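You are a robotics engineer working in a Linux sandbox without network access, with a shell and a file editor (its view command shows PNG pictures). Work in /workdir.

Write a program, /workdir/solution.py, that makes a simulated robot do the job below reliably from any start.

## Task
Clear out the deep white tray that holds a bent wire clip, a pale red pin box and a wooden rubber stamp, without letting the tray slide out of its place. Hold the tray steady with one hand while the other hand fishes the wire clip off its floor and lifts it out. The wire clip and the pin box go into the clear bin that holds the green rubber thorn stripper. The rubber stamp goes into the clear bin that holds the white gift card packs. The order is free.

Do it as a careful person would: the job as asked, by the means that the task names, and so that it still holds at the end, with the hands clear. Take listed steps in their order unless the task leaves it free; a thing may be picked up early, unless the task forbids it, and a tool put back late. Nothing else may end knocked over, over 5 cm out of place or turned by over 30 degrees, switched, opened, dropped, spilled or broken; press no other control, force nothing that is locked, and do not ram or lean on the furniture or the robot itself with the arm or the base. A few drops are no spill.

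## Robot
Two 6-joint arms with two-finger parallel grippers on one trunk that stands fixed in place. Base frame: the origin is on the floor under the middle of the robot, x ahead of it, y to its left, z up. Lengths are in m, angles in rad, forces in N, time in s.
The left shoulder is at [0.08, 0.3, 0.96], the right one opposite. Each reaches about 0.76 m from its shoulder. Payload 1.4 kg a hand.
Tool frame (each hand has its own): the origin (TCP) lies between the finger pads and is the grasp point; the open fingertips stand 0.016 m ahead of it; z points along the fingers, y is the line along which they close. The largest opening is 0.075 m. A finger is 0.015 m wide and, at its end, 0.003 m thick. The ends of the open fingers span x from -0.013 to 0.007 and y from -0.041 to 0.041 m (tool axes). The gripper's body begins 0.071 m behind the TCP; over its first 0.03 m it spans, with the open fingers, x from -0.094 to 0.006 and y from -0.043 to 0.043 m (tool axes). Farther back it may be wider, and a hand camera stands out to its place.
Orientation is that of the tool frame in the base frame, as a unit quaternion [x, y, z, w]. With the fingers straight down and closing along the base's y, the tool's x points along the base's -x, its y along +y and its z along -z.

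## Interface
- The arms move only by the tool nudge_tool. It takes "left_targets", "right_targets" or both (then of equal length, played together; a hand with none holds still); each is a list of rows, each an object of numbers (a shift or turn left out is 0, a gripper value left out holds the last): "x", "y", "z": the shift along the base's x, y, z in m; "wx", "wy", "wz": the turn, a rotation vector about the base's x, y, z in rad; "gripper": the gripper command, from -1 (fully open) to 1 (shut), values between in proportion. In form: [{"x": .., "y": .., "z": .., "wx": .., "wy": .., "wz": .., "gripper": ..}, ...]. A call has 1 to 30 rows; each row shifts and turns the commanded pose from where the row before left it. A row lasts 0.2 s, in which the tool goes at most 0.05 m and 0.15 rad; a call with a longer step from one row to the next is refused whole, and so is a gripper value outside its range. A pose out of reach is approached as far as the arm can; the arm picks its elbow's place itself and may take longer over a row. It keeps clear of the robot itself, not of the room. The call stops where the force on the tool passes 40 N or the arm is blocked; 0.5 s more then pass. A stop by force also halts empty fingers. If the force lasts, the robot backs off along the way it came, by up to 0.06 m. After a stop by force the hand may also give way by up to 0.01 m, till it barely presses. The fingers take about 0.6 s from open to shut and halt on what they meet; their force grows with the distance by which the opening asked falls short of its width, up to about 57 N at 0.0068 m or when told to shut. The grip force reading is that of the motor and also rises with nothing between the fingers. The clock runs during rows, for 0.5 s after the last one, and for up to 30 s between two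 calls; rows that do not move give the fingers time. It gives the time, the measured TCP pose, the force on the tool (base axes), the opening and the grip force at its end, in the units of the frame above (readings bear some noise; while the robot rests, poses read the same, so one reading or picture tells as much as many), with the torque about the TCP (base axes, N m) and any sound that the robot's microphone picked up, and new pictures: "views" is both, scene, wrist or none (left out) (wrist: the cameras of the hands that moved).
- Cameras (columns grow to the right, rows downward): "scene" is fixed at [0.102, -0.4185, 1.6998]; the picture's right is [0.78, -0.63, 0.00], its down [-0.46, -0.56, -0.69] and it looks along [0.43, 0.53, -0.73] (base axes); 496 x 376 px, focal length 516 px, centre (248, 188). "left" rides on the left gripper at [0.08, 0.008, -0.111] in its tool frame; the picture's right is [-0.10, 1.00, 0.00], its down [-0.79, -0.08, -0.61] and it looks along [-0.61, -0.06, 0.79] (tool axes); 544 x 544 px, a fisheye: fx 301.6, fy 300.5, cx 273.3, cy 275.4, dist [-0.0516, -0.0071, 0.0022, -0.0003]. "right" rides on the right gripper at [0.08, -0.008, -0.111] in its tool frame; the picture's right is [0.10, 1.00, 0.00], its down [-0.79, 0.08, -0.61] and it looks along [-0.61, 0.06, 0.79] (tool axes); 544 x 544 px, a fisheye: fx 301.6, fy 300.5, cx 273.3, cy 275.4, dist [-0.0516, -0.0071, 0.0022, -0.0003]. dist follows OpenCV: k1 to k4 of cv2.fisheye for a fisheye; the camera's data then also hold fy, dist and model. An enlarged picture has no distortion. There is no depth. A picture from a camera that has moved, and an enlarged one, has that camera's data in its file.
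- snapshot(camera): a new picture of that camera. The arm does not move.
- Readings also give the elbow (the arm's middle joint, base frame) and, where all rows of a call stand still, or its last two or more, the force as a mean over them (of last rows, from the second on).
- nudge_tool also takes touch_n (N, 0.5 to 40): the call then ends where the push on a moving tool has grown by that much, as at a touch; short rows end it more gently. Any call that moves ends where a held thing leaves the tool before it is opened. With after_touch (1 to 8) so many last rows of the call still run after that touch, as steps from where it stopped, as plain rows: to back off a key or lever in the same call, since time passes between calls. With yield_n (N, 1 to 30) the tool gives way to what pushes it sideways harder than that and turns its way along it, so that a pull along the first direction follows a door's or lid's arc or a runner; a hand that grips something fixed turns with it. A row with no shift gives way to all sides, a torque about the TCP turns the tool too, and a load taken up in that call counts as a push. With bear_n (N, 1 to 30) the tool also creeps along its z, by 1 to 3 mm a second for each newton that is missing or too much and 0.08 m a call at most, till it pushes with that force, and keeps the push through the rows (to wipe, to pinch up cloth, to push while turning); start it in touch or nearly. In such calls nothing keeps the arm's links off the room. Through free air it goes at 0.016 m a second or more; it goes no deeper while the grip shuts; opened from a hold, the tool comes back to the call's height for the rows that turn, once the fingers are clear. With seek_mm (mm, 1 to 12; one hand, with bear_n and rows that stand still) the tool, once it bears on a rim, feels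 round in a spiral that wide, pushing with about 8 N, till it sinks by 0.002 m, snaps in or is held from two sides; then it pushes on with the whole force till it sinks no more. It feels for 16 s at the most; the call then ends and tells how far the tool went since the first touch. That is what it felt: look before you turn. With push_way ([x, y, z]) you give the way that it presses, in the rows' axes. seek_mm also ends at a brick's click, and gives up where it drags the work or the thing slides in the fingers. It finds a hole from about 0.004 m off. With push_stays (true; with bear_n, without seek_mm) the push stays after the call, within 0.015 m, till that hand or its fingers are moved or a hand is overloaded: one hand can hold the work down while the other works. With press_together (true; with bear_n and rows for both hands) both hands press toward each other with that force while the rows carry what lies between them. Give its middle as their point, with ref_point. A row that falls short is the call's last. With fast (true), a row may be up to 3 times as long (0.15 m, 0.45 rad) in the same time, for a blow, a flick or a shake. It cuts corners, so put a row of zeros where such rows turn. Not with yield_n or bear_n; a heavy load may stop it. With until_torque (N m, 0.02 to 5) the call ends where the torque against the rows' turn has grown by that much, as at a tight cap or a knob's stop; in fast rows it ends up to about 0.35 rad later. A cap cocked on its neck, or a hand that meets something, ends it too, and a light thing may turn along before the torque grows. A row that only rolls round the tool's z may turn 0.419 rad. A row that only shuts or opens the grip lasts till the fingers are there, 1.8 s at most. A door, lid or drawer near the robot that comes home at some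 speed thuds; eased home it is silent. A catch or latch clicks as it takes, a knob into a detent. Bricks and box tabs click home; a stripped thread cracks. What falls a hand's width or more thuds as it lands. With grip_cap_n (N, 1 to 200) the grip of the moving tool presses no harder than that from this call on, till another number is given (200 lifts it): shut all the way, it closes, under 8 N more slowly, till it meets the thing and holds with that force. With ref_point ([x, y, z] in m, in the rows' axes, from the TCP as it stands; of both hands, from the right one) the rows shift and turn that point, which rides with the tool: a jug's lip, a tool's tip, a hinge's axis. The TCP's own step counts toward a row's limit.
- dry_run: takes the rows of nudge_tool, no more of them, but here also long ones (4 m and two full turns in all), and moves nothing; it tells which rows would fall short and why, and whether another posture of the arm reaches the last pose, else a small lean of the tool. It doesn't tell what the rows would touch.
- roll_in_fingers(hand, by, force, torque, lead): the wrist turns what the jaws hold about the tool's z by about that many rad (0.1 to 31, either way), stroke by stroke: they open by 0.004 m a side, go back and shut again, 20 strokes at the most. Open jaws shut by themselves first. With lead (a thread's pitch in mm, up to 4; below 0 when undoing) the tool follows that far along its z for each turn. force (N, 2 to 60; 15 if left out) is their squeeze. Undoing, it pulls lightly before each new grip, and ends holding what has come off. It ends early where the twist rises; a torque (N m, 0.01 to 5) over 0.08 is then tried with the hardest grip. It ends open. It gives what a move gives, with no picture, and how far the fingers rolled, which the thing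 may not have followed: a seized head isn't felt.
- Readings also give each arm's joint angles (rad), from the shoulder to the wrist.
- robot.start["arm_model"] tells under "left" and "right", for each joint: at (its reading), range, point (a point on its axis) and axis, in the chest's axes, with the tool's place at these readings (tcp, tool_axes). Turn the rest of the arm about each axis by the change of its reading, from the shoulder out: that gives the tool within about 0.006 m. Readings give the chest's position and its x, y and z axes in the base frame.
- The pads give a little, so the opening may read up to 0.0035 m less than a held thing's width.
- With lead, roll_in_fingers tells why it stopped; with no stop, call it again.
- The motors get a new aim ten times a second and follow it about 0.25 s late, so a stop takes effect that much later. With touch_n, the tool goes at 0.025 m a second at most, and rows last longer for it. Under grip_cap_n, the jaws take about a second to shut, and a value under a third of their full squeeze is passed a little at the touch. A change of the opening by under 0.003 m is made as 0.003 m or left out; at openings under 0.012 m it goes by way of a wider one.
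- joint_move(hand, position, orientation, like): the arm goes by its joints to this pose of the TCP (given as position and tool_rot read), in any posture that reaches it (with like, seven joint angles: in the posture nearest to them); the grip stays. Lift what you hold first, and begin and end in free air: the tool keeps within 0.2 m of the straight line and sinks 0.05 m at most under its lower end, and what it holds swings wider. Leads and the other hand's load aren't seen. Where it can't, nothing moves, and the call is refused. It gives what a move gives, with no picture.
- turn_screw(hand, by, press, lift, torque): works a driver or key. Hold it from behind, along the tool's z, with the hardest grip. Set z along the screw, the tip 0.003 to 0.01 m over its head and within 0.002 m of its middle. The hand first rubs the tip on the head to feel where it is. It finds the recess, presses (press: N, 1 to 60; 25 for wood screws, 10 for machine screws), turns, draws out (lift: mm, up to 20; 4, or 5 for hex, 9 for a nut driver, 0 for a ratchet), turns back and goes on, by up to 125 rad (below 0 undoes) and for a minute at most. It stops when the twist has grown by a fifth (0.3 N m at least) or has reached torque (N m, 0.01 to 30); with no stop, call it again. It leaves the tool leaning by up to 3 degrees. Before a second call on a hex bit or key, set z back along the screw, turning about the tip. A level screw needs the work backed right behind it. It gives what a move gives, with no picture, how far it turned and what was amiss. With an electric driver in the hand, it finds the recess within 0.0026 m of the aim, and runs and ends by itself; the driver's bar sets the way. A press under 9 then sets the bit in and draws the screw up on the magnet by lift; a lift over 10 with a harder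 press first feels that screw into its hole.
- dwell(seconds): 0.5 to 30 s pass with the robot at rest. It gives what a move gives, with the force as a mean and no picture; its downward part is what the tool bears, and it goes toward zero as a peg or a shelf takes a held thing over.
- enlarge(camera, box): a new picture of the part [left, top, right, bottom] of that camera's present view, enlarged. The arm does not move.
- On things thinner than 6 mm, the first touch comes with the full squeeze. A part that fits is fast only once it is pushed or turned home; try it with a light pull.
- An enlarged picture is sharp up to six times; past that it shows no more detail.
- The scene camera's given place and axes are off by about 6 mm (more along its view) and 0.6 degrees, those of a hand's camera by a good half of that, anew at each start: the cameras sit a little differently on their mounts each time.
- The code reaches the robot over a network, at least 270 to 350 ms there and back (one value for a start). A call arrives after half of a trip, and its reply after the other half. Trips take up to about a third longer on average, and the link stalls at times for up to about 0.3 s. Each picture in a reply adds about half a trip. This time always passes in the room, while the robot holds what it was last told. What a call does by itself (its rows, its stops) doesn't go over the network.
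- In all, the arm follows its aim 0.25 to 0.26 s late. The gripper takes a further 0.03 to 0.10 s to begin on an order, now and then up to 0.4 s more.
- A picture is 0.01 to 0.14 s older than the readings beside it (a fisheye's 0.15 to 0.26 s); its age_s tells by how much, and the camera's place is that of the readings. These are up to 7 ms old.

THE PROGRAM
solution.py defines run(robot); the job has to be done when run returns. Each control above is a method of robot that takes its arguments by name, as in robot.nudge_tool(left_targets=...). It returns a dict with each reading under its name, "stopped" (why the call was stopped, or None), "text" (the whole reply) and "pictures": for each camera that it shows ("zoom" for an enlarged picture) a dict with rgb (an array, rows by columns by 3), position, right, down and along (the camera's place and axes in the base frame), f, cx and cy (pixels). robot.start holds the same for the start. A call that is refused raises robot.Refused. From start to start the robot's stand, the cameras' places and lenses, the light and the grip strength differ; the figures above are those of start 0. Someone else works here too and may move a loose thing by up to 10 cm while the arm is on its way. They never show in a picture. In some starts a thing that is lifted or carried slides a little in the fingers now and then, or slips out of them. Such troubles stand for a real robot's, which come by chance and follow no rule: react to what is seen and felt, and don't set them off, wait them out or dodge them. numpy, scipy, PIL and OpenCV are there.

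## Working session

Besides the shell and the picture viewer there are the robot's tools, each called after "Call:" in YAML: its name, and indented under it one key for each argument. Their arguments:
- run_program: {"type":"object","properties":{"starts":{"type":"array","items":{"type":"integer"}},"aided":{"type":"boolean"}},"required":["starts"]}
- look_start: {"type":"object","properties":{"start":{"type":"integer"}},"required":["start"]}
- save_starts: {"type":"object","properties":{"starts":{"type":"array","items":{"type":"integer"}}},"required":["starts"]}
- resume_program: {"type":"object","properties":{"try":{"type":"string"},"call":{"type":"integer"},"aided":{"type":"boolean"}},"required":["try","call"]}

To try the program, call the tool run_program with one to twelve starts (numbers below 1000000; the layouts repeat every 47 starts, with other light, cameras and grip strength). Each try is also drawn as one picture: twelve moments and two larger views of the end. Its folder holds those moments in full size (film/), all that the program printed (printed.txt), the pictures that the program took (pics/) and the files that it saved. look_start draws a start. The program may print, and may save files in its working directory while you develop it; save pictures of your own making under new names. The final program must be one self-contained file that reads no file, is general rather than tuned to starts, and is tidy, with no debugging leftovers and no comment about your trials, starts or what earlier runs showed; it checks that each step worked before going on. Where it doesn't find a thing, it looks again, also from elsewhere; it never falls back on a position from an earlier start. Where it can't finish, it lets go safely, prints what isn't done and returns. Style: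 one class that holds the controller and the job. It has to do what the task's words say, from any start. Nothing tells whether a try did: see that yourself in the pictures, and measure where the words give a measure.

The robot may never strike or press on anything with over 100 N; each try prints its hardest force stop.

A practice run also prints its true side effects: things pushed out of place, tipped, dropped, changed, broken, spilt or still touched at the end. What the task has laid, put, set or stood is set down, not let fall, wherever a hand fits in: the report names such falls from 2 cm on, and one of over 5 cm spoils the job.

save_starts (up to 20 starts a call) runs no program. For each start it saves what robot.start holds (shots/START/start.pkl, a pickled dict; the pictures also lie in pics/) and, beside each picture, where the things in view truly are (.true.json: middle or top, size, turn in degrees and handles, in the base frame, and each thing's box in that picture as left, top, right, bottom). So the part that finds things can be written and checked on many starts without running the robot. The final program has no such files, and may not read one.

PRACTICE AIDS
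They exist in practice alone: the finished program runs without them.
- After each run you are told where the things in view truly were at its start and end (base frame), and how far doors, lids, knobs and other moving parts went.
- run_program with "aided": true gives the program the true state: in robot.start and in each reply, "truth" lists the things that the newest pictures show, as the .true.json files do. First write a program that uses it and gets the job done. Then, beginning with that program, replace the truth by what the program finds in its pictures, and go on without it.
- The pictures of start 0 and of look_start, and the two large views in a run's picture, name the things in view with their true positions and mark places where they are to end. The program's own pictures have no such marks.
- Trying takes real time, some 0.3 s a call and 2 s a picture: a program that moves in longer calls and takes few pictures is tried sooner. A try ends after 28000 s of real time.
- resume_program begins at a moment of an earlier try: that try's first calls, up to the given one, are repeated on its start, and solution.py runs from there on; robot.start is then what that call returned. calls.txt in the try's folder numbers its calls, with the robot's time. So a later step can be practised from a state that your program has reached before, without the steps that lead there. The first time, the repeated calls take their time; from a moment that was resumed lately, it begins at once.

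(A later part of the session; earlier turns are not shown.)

View /workdir/view/m.png

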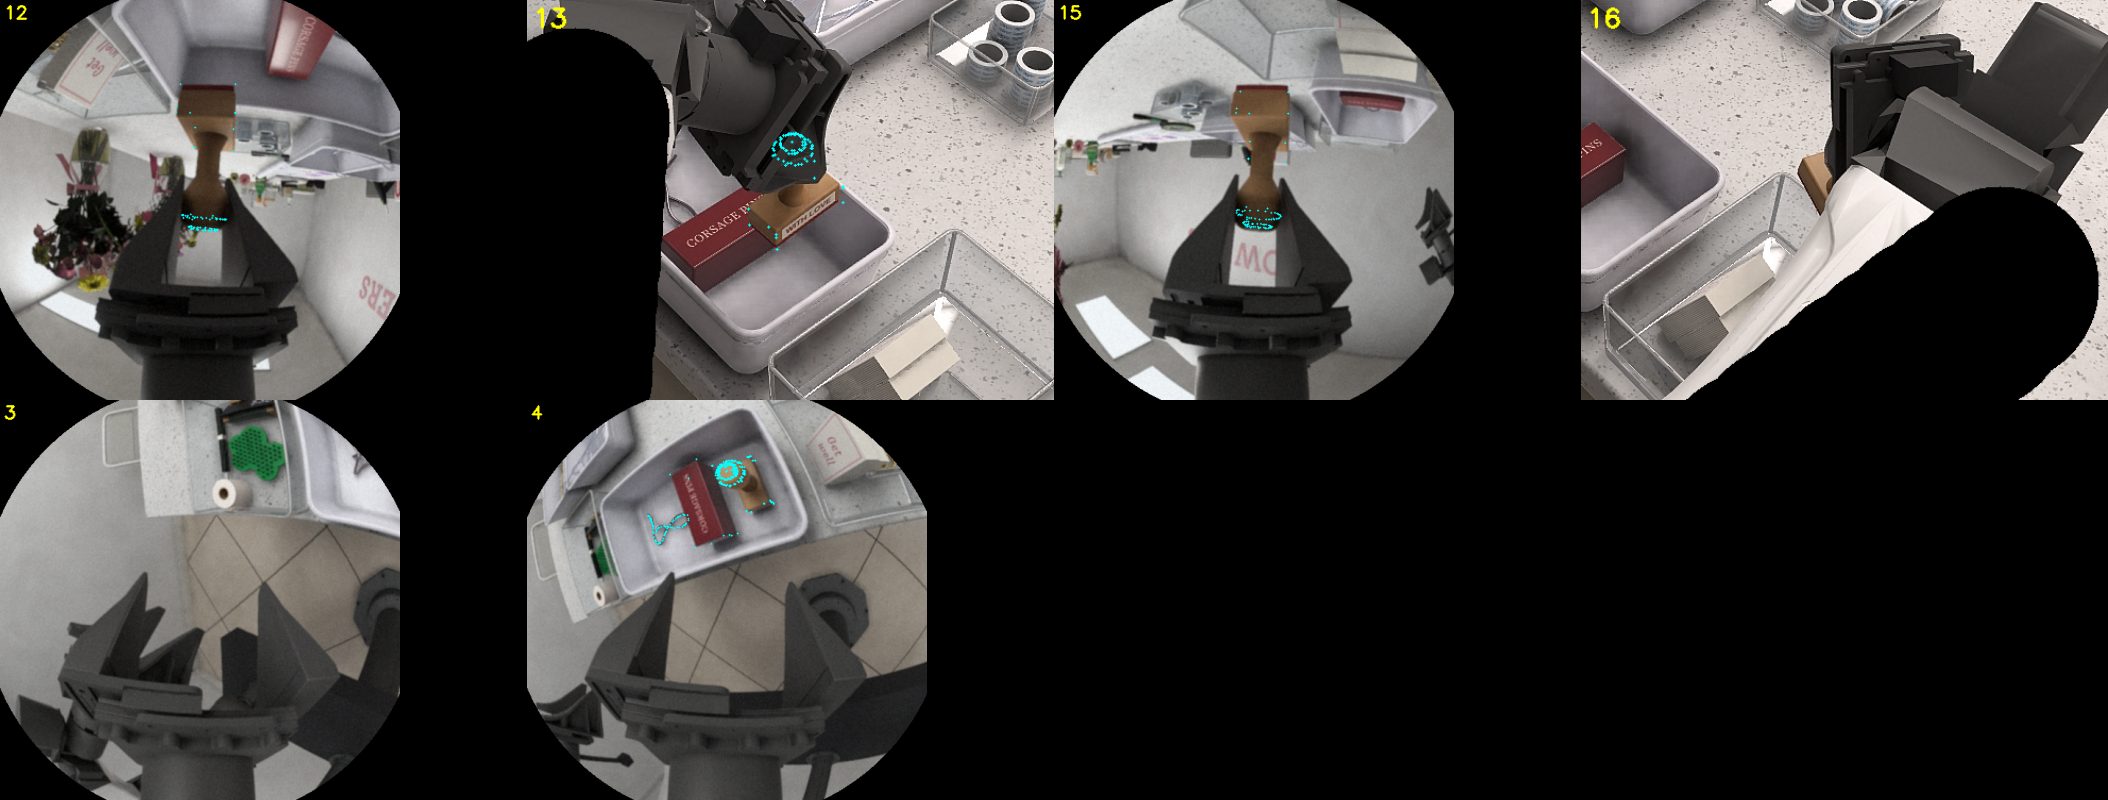

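```bash
cd /workdir; ls; ls src dev; wc -l src/*.py; cat src/f_job.py
```

```text
dev
main.py
pics
runs
shots
solution.py
src
src_old
src_v2
src_v3
start0
view
dev:
V.pkl
Z.pkl
allr.pkl
base.py
build.sh
cam.py
clip.pkl
dbg.py
ed.py
fit.py
kin.py
lib.py
mont.py
mount.pkl
off.pkl
p1.py
p2.py
p3.py
summ.py
t1.py
t10.py
t11.py
t12.py
t13.py
t2.py
t3.py
t4.py
t5.py
t6.py
t7.py
t8.py
t9.py
tail_exp1.py
tail_exp2.py
tail_exp3.py
u1.py
u10.py
u2.py
u3.py
u4.py
u5.py
u6.py
u7.py
u8.py
u9.py
v1.py
v2.py
v3.py
v4.py
v5.py
v6.py
v7.py
v8.py
v9.py
w1.py
w2.py
w3.py
w4.py
w5.py
w6.py
w7.py

src:
a_geo.py
b_things.py
c_pic.py
c_things.py
d_arm.py
e_plan.py
f_job.py
z_run.py
  104 src/a_geo.py
   91 src/b_things.py
  201 src/c_pic.py
  136 src/c_things.py
   67 src/d_arm.py
  199 src/e_plan.py
  490 src/f_job.py
    2 src/z_run.py
 1290 total
# ---------------------------------------------------------------- the controller and the job

class Setback(Exception):
    """A step that did not work."""


class TrayJob:
    ROUNDS, ATTEMPTS = 2, 4
    # Spread of the errors of an arm: its joints, its stand (shift, turn), its tool (shift, turn).
    ARM_ERRORS = np.r_[np.radians([1.2, 2.5, 2.8, 3.0, 1.5, 3.0]), [0.009] * 3, np.radians([0.5] * 3),
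                       [0.0015] * 3, np.radians([0.5] * 3)]
    TRAY_ERRORS = np.r_[0.005, 0.005, 0.012, np.radians([0.6, 0.6, 1.5])]
    # How far a thing may shift and turn in the fingers, in the tool's axes.
    SLIDE = np.array([0.008, 0.003, 0.008, 0.12, 0.3, 0.12])
    RELEASE = 0.013
    WALL_OPENING = 0.032

    def __init__(self, robot):
        self.robot, self.state = robot, robot.start
        self.rng = np.random.default_rng(0)
        self.hands = self.left, self.right = self.new_hand("left", 1), self.new_hand("right", -1)
        self.scene = view_of(robot.start["pictures"]["scene"])
        self.containers = [SimpleNamespace(**shape, frame=None, contents=np.zeros((0, 3)), later=None)
                           for shape in (TRAY, TOOL_BIN, CARD_BIN)]
        self.tray, tool_bin, card_bin = self.containers
        self.things = stamp, self.clip, box = rubber_stamp(), wire_clip(), pin_box()
        self.errands = (card_bin, [stamp]), (tool_bin, [self.clip, box])
        self.holder, self.setbacks = None, 0

    def new_hand(self, side, sign):
        start = self.robot.start
        chain = arm_chain(start["arm_model"][side], pose(start["chest position"], np.transpose(start["chest axes"])))
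        tool = pose(start[side + "_position"], Rotation.from_quat(start[side + "_tool_rot"]).as_matrix())
        hand = SimpleNamespace(
            side=side, sign=sign, chain=chain, model=chain, errors=np.zeros(18), cast=None, load=None,
            covariance=np.diag(self.ARM_ERRORS ** 2), mount=inv(tool) @ view_of(start["pictures"][side]).frame)
        hand.aim = self.joints(hand)
        return hand

    # ------------------------------------------------------------ moving

    def joints(self, hand):
        return np.array(self.state[hand.side + "_joint angles"])[hand.chain.moving]

    def where(self, hand):
        return forward(hand.model, self.joints(hand))[0]

    def aimed(self, hand):
        return forward(hand.model, hand.aim)[0]

    def width(self, hand):
        return self.state[hand.side + "_grip_width"]

    def send(self, hand, aims, opening=None, **options):
        """Plays these joint aims as rows."""
        frames = forward(hand.chain, np.vstack([hand.aim, aims]))[0]
        rows = []
        for step in step_between(frames[:-1], frames[1:]):
            count = int(max(norm(step[:3]) / 0.049, norm(step[3:]) / 0.149)) + 1
            rows += [dict(zip(("x", "y", "z", "wx", "wy", "wz"), (step / count).tolist())) for _ in range(count)]
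        if opening is not None:
            rows[0]["gripper"] = float(np.clip(1 - 2 * opening / FULL_OPENING, -1, 1))
        for first in range(0, len(rows), 30):
            self.state = self.robot.nudge_tool(**{hand.side + "_targets": rows[first:first + 30]}, **options)
            if self.state["stopped"] or any("out of reach" in key for key in self.state):
                hand.aim = self.joints(hand)
                raise Setback(f"the {hand.side} arm stopped: {self.state['stopped'] or 'out of reach'}")
        hand.aim = aims[-1]

    def move(self, hand, goal, pace):
        """A straight line to the goal, which is a true pose of the tool."""
        start = self.aimed(hand)
        step = step_between(start, goal)
        count = int(max(norm(step[:3]), norm(step[3:]) / 5) / pace) + 1
        self.send(hand, inverse(hand.model, nudged(start, np.linspace(0, step, count + 1)[1:]))[0])

    def settle(self, hand, goal, tolerance, press=0.012):
        """Leads the soft arm by as much as it trails, downward by press at most.  False if it is held up."""
        goal = reachable(hand.model, goal)
        for _ in range(8):
            error = step_between(self.where(hand), goal)
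            lack = norm(error[:3] / tolerance)
            if lack < 1 and norm(error[3:]) < 0.06:
                break
            if error[2] < -0.002 and self.aimed(hand)[2, 3] < goal[2, 3] - press + 0.001:
                break
            lead = np.clip(self.aimed(hand)[:3, 3] - self.where(hand)[:3, 3], [-0.015, -0.015, -press], 0.015)
            self.move(hand, pose(lead) @ goal, np.clip(norm(error[:3]) / 4, 0.003, 0.015))
        return norm(step_between(self.where(hand), goal)[:3] / tolerance) < 2

    def lower(self, hand, goal, press=0.012):
        """Comes down on the goal by stages, and ends where something is in the way.  Gives the height left."""
        for height in (0.04, 0.022, 0.01):
            if self.where(hand)[2, 3] > goal[2, 3] + height + 0.006:
                if not self.settle(hand, raised(goal, height), [0.003, 0.003, 0.006]):
                    break
        else:
            self.settle(hand, goal, 0.003, press)
        return self.where(hand)[2, 3] - goal[2, 3]

    def above(self, hand, tools):
        """The poses raised until the hand and its load clear all that stands on the table."""
        points = hand_points(FULL_OPENING)
        if hand.load:
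            points = np.vstack([points, carry(hand.held, hand.load.corners)])
        for _ in range(2):
            lowest = carry(reachable(hand.model, tools), points)[..., 2].min(-1)
            tools = raised(tools, np.maximum(SAFE_HEIGHT - lowest, 0))
        return tools

    def rise(self, hand):
        if self.above(hand, self.where(hand))[2, 3] > self.where(hand)[2, 3] + 0.012:
            self.move(hand, self.above(hand, self.aimed(hand)), 0.015)

    def travel(self, hand, tool, pace=0.04, opening=None):
        """Up, and across to above the pose."""
        self.rise(hand)
        goal = self.above(hand, tool)
        joints = inverse(hand.model, goal)[0]
        count = int(max(norm(goal[:3, 3] - self.aimed(hand)[:3, 3]), np.abs(joints - hand.aim).max() / 3) / pace) + 1
        path = forward(hand.model, np.linspace(hand.aim, joints, count + 1)[1:])[0]
        self.send(hand, inverse(hand.model, self.above(hand, path))[0], opening)

    def grip(self, hand, opening, force=None):
        self.send(hand, hand.aim[None], opening, **({"grip_cap_n": force} if force else {}))
        return self.width(hand)

    def park(self, hand):
        rest = pose([0.35, 0.3 * hand.sign, TABLE + 0.16], tool_axes(0.0, 45.0))
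        if norm(step_between(self.aimed(hand), rest)) > 0.05:
            self.travel(hand, rest, opening=FULL_OPENING)

    # ------------------------------------------------------------ looking

    def zoom(self, point, radius):
        """The scene camera's enlarged picture of a place, with the forearms blanked out."""
        height, width = self.scene.rgb.shape[:2]
        half = max(radius * self.scene.focal[0] / norm(point - self.scene.frame[:3, 3]) / height, 1 / 12)
        half = min(half, 0.5) * np.array([width, height])
        middle = np.clip(project(self.scene, point), half, [width, height] - half)
        box = [int(round(value)) for value in (*(middle - half), *(middle + half))]
        view = view_of(self.robot.enlarge(camera="scene", box=box)["pictures"]["zoom"], self.scene.frame)
        view.cast = self.scene.cast
        for hand in self.hands:
            wrist = (self.where(hand) @ [0, 0, -0.19, 1])[:3]
            for spot in np.linspace(self.state[hand.side + "_elbow"], wrist, 12):
                size = 0.055 * view.focal[0] / norm(spot - view.frame[:3, 3])
                cv2.circle(view.rgb, project(view, spot).clip(-9999, 9999).astype(int).tolist(), int(size), (np.nan,) * 3, -1)
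        return view

    def look(self, hand):
        """A picture from the hand's camera."""
        self.send(hand, hand.aim[None], views="wrist")
        picture = self.state["pictures"][hand.side]
        if hand.cast is None:
            pictures = (self.robot.start["pictures"][hand.side], picture)
            hand.mount = pose(-fit_fingers([view_of(each, hand.mount) for each in pictures])) @ hand.mount
        view, spots = view_of(picture, self.where(hand) @ hand.mount), TABLE_SPOTS
        view.anchored = self.tray.frame is not None and self.anchor(hand, view)
        if view.anchored:
            spots = spots[~inside(self.tray, spots, -0.01) & ~behind_wall(self.tray, view.frame[:3, 3], spots, -0.01)]
        if hand.cast is None:
            hand.cast = colour_cast(view, spots)
        view.cast = hand.cast
        return view

    def anchor(self, hand, view):
        """Corrects the model of the arm, and the view's place, by the tray's rim if the view shows it."""
        tray = self.tray.frame
        cameras = [forward(corrected(hand.chain, hand.errors + change), self.joints(hand))[0] @ hand.mount
                   for change in 1e-5 * np.eye(18)]
        effect = step_between(tray, view.frame @ inv(cameras) @ tray).T / 1e-5
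        hand.covariance[:6, :6] += np.radians(0.25) ** 2 * np.eye(6)
        fit = fit_rim(view, tray, effect @ hand.covariance @ effect.T, self.rng)
        if fit.score < 40:
            return False
        rows = fit.jacobian[fit.seen] @ effect
        gain = hand.covariance @ rows.T @ inv(rows @ hand.covariance @ rows.T + 4 * np.eye(len(rows)))
        hand.errors = hand.errors + gain @ fit.jacobian[fit.seen] @ fit.step
        hand.covariance = hand.covariance - gain @ rows @ hand.covariance
        hand.model = corrected(hand.chain, hand.errors)
        view.frame = self.where(hand) @ hand.mount
        return True

    def look_from(self, hand, eye, sights):
        """Takes the hand's camera to near the eye, turned so that the sights show above the fingers."""
        axes = tool_axes(*grid(np.arange(-90, 91, 15.0), np.arange(20, 71, 10.0), np.arange(-120, 121, 30.0)).T)
        tools = pose(eye - axes @ hand.mount[:3, 3], axes)
        lift = np.maximum(SAFE_HEIGHT - carry(tools, hand_points(FULL_OPENING))[..., 2].min(-1), 0)
        tools = raised(tools, lift)
        joints, strain = inverse(hand.model, tools)
        rays = carry(inv(tools @ hand.mount), np.vstack(sights))
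        rays /= norm(rays, axis=-1, keepdims=True)
        missed = (ramp(rays[..., 2], 0.75, 0.5) + ramp(rays[..., 1], -0.2, 0.2)).mean(-1)
        cost = missed + 0.03 * norm(joints - hand.aim, axis=1) + 5 * lift + 10 * strain
        self.travel(hand, tools[cost.argmin()], opening=FULL_OPENING)
        return self.look(hand)

    # ------------------------------------------------------------ finding

    def guesses(self, container, others):
        """Where the container may be: at its last place, or where the scene camera or a hand's camera shows it."""
        if container.frame is not None:
            yield container.frame
        marks = () if container is self.tray and container.frame is not None else container.marks
        for hand in (None, *self.hands):
            if hand:
                middle = np.array([*WORK_MIDDLE, TABLE])
                view = self.look_from(hand, middle + [-0.15, 0.12 * hand.sign, 0.36], [TABLE_SPOTS[::97]])
                self.park(hand)
            else:
                view = self.scene = view_of(self.robot.snapshot(camera="scene")["pictures"]["scene"], self.scene.frame)
                view.cast = colour_cast(view, TABLE_SPOTS)
            yaws = np.arange(-90, 90, 3.0)
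            yield find_outline([view], container, WORK_MIDDLE, WORK_REACH, yaws, 0.002, marks, others).frame

    def outline_near(self, container, frame, views):
        return find_outline(views, container, frame[:2, 3], np.full(2, 0.02), yaw_of(frame) + np.arange(-8, 9) / 2, 0.001)

    def survey(self):
        """Clears the view and finds the tray and the bins."""
        self.let_go()
        for count, container in enumerate(self.containers):
            for guess in self.guesses(container, self.containers[:count]):
                view = self.zoom(guess[:3, 3], norm(container.half) + 0.015)
                found = self.outline_near(container, guess, [view])
                if found.score > 0.38:
                    break
            else:
                raise Setback(f"the {container.name} was not found")
            if container is self.tray:
                self.fit_tray(view, found.frame)
            else:
                container.frame = found.frame
            container.views = [view]

    def fit_tray(self, view, guess):
        """Places the tray by its rim.  It stands level, so the first fit also corrects the scene camera."""
        errors = self.TRAY_ERRORS * (1 if self.tray.frame is None else np.array([1, 1, 0.02, 0.02, 0.02, 1]))
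        fit = fit_rim(view, guess, np.diag(errors ** 2), self.rng)
        seen = nudged(guess, fit.step) if fit.score > 30 else guess
        self.tray.frame = pose([*seen[:2, 3], self.tray.rim], about_z(yaw_of(seen)))
        view.frame = self.scene.frame = self.tray.frame @ inv(seen) @ self.scene.frame

    def inspect(self, hand, container):
        """Looks into the tray, and from three sides into the bin.  After a setback the viewpoints are others."""
        def look_into(target, eye, sights):
            eye = np.array(eye) * [1, hand.sign, 1] + self.rng.uniform(-0.005, 0.005, 3) * min(self.setbacks, 5)
            corners = grid([-1, 0, 1], [-1, 0, 1], [-1])
            sights = [carry(each.frame, corners * [*each.half, 0.03]) for each in (target, target, *sights)]
            target.views.append(self.look_from(hand, target.frame[:3, 3] + eye, sights))

        for eye in ([-0.06, -0.05, 0.2], [-0.07, 0.13, 0.2]):
            look_into(self.tray, eye, [])
        if not any(view.anchored for view in self.tray.views[1:]):
            raise Setback(f"the {hand.side} camera does not show the tray where it was")
        for eye in ([-0.02, 0.13, 0.145], [-0.17, 0, 0.125]):
            look_into(container, eye, [self.tray])
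        look_into(container, [-0.06, -0.13, 0.155], [])
        container.frame = self.outline_near(container, container.frame, container.views).frame
        container.contents = contents_of(container, [self.tray.views[-1], *container.views], self.tray)

    def fit(self, thing, views, seeds, former=()):
        return fit_thing(thing, views, seeds, lambda frames: unrest(thing, frames), self.tray, self.rng, former)

    def search(self, thing, views, spots, former=()):
        """The best match for the thing, lying at one of the spots or where it last was among them."""
        seeds = lying_poses(thing, spots, np.arange(0, 360, 15.0))
        if thing.frame is not None and norm(spots[:, :2] - thing.frame[:2, 3], axis=1).min() < 0.02:
            seeds = np.concatenate([seeds, [thing.frame] * 10])
        return self.fit(thing, views, seeds, former)

    def find_in_tray(self, thing):
        fit = self.search(thing, self.tray.views, floor_spots(self.tray, 0.01))
        if fit.matches.mean() < 0.4:
            return False
        thing.frame, thing.views, thing.done = fit.frame, self.tray.views, False
        return True

    def find(self, thing, container):
        """Looks for the thing in the tray, in its bin, and then all about them and on their rims."""
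        views = container.views + self.tray.views
        if self.find_in_tray(thing):
            thing.former = views
        elif not self.find_among(thing, container, floor_spots(container, 0.01), container.views):
            low, high = np.sort([self.tray.frame[:2, 3], container.frame[:2, 3]], 0) + [[-0.1, -0.19], [0.14, 0.19]]
            about = grid(*map(np.arange, low, high, [0.014] * 2), [FLOOR, container.rim])
            if not self.find_among(thing, container, about, views) and not thing.done:
                thing.frame = None

    def find_among(self, thing, container, spots, views):
        fit = self.search(thing, views, spots, thing.former[:len(views)])
        if np.sort(fit.matches)[-3:].sum() < 0.8:
            return False
        thing.frame, thing.views = fit.frame, views
        thing.done = inside(container, fit.frame[:3, 3], 0.005) and fit.frame[2, 3] < container.rim - 0.005
        return True

    def recheck(self, hand, thing):
        """Takes a closer look at the thing, to place it better and to see whether it has been moved."""
        fresh = [self.look(hand), self.zoom(thing.frame[:3, 3], 0.14)]
        shifts = grid(*[np.arange(-0.11, 0.111, 0.01)] * 2, [0])
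        shifts = shifts[inside(self.tray, thing.frame[:3, 3] + shifts, 0.02) == inside(self.tray, thing.frame[:3, 3])]
        seeds = pose(thing.frame[:3, 3] + shifts[:, None], about_z(np.arange(0, 360, 15.0)) @ thing.frame[:3, :3])
        anew = self.fit(thing, fresh, seeds.reshape(-1, 4, 4))
        kept = self.fit(thing, fresh + thing.views, thing.frame[None])
        if anew.matches.sum() > max(kept.matches[:2].sum(), 0.2) + 0.3:
            if norm(thing.frame[:3, 3] - thing.doubted) > 0.005:
                thing.doubted = thing.frame[:3, 3]
                raise Setback(f"the {thing.name} seems to have been moved")
        thing.frame, thing.views = kept.frame, fresh + thing.views

    def ground(self, without=None):
        """The model of what a hand must keep clear of."""
        clouds = [container.contents for container in self.containers]
        clouds += [cloud_of(thing) for thing in self.things if thing.frame is not None and thing is not without]
        if self.holder:
            clouds.append(carry(self.where(self.holder), hand_points(np.linspace(0, 0.02, 3))).reshape(-1, 3))
        return ground_of(self.containers, clouds)

    # ------------------------------------------------------------ the steps of the job

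    def choose_place(self, hand, thing, held, width, container):
        ground = self.ground(without=thing)
        return plan_place(hand, thing, held, width + self.RELEASE, container, ground, container.later, self.rng)

    def choose_grip(self, hand, thing, container):
        """The grip with which the thing can best be both taken and set down in the container."""
        sector = facing(hand.model, thing.frame) + np.array([-70, 70])
        grips = plan_grips(hand, thing, sector, self.ground(), self.ground(without=thing), self.rng)
        grips = [grip for grip in grips if grip.score > max(grips[0].score - 0.008, -0.012)]
        grips = [grip for k, grip in enumerate(grips) if all(abs(grip.heading - g.heading) > 20 for g in grips[:k])]
        if not grips:
            raise Setback(f"there is no room to grip the {thing.name}")
        for grip in grips:
            grip.place = self.choose_place(hand, thing, inv(grip.tool) @ thing.frame, grip.width, container)
        return max(grips, key=lambda grip: grip.score + 0.5 * grip.place.score)

    def hold_tray(self, hand, grip):
        """Pinches the tray's wall, out of the way of the other hand's grip."""
        avoid = carry(raised(grip.tool, np.array([0, 0.05, 0.1])), hand_points(grip.opening)).reshape(-1, 3)
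        hold = plan_wall_grip(hand, self.tray, self.WALL_OPENING, self.ground(), avoid)
        if hold.score < -0.01:
            raise Setback("there is no room to hold the tray")
        self.travel(hand, hold.tool, opening=self.WALL_OPENING)
        self.settle(hand, raised(hold.tool, 0.045), 0.008)
        if not self.look(hand).anchored:
            raise Setback(f"the {hand.side} camera does not show the tray where it was")
        self.holder = hand
        if self.lower(hand, hold.tool) > 0.007:
            raise Setback("the hand did not get down over the tray's wall")
        if not EMPTY < self.grip(hand, 0, 10) < 0.009:
            raise Setback("the fingers did not close on the tray's wall")
        self.doubt_tray()

    def release_tray(self):
        if self.holder:
            hand = self.holder
            self.grip(hand, self.WALL_OPENING)
            self.holder = None
            self.park(hand)
            self.doubt_tray()

    def doubt_tray(self):
        """Lets the next look correct the arms more freely, for a touch may have shifted the tray."""
        for hand in self.hands:
            hand.covariance[6:12, 6:12] += np.diag(np.r_[[0.002] * 3, np.radians([0.5] * 3)] ** 2)

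    def approach(self, hand, thing, grip):
        """Comes down to just over the thing, looking at it twice on the way.  Gives the final grip."""
        self.travel(hand, grip.tool, opening=grip.opening)
        self.recheck(hand, thing)
        self.settle(hand, raised(grip.tool, max(0.048, self.tray.rim + 0.028 - grip.tool[2, 3])), 0.008)
        self.recheck(hand, thing)
        sector = grip.heading + np.array([-8, 8])
        return plan_grips(hand, thing, sector, self.ground(), self.ground(without=thing), self.rng)[0]

    def pick(self, hand, thing, grip):
        self.grip(hand, grip.opening)
        self.settle(hand, raised(grip.tool, self.where(hand)[2, 3] - grip.tool[2, 3]), [0.005, 0.005, 0.012])
        if self.lower(hand, grip.tool) > 0.006:
            raise Setback(f"the hand did not get down to the {thing.name}")
        hand.held = inv(self.where(hand)) @ thing.frame
        width = self.grip(hand, 0, thing.squeeze)
        if width < EMPTY or abs(width - grip.width) > 0.009:
            self.grip(hand, grip.opening)
            raise Setback(f"the fingers missed the {thing.name}")
        hand.load = thing
        self.rise(hand)
        self.check_load(hand)

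    def check_load(self, hand):
        """Sees how the thing now sits in the fingers."""
        thing = hand.load
        views = [self.look(hand), self.zoom(self.where(hand)[:3, 3] - 0.04 * UP, 0.14)]
        if self.width(hand) < EMPTY:
            hand.load = None
            raise Setback(f"the {thing.name} slipped out of the fingers")
        tool = self.where(hand)

        def slid(frames):
            return 0.01 * ((step_between(np.eye(4), inv(tool) @ frames @ inv(hand.held)) / self.SLIDE) ** 2).sum(-1)

        seeds = tool @ nudged(np.eye(4), 1.3 * self.SLIDE * self.rng.normal(size=(3000, 6))) @ hand.held
        fit = fit_thing(thing, views, seeds, slid, self.tray, self.rng)
        if fit.matches.sum() > 0.4:
            hand.held = inv(tool) @ fit.frame

    def set_down(self, hand, container, least_score=-np.inf, most_height=np.inf):
        """Carries the load over the container, lowers it until it rests, and lets go."""
        thing = hand.load
        self.travel(hand, self.choose_place(hand, thing, hand.held, self.width(hand), container).tool, 0.025)
        self.fit_tray(self.zoom(self.tray.frame[:3, 3], 0.16), self.tray.frame)
        self.check_load(hand)
        place = self.choose_place(hand, thing, hand.held, self.width(hand), container)
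        if place.score < least_score:
            raise Setback(f"the {thing.name} has slid too far in the fingers")
        self.travel(hand, place.tool, 0.02)
        if self.lower(hand, raised(place.tool, -place.sink), press=0.008) > place.sink + most_height:
            raise Setback(f"something is in the way of the {thing.name}")
        thing.frame = self.where(hand) @ hand.held
        self.grip(hand, self.width(hand) + self.RELEASE + 0.001)
        hand.load = None
        self.rise(hand)

    def transfer(self, hand, other, things, container):
        """Takes the first of the things to the container, where it leaves room for the second."""
        thing = things[0]
        container.later = None
        if len(things) > 1:
            with suppress(Setback):
                container.later = self.choose_grip(hand, things[1], container).place
        grip = self.choose_grip(hand, thing, container)
        if thing is self.clip and inside(self.tray, thing.frame[:3, 3]):
            self.hold_tray(other, grip)
        final = self.approach(hand, thing, grip)
        thing.tries += 1
        self.pick(hand, thing, final)
        self.release_tray()
        self.set_down(hand, container, grip.place.score - 0.012 * (thing.tries + 0.5), 0.01 + 0.006 * thing.tries)

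    def fill(self, container, things):
        """Takes the things to their bin one by one, and looks after each where they all are."""
        for _ in range(len(things) + 1):
            self.survey()
            hand, other = self.hands if container.frame[1, 3] > self.tray.frame[1, 3] else self.hands[::-1]
            self.inspect(hand, container)
            for thing in self.things:
                if any(thing is each for each in things):
                    self.find(thing, container)
                elif not thing.done:
                    self.find_in_tray(thing)
            waiting = [thing for thing in things if not thing.done and thing.frame is not None]
            if not waiting:
                break
            self.transfer(hand, other, sorted(waiting, key=lambda thing: thing.tries // 3), container)
        for thing in things:
            if not thing.done:
                raise Setback(f"the {thing.name} was not seen in its bin")

    def let_go(self):
        """Frees both hands and parks them; a load goes back into the tray."""
        self.release_tray()
        for hand in self.hands:
            if hand.load and self.grip(hand, 0, hand.load.squeeze) > EMPTY:
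                self.set_down(hand, self.tray)
            hand.load = None
            self.park(hand)

    def attempt(self, step, *arguments):
        try:
            step(*arguments)
            return True
        except (Setback, self.robot.Refused) as setback:
            print(f"Setback: {setback}.")
            self.setbacks += 1
            return False

    def run(self):
        for container, things in self.errands * self.ROUNDS:
            for _ in range(self.ATTEMPTS):
                if not all(thing.done for thing in things):
                    self.attempt(self.fill, container, things)
        if not any(self.attempt(self.let_go) for _ in range(3)):
            print("Not done: the hands are not clear.")
        for container, things in self.errands:
            for thing in things:
                print(f"{'Done' if thing.done else 'Not done'}: the {thing.name} into the {container.name}.")
```

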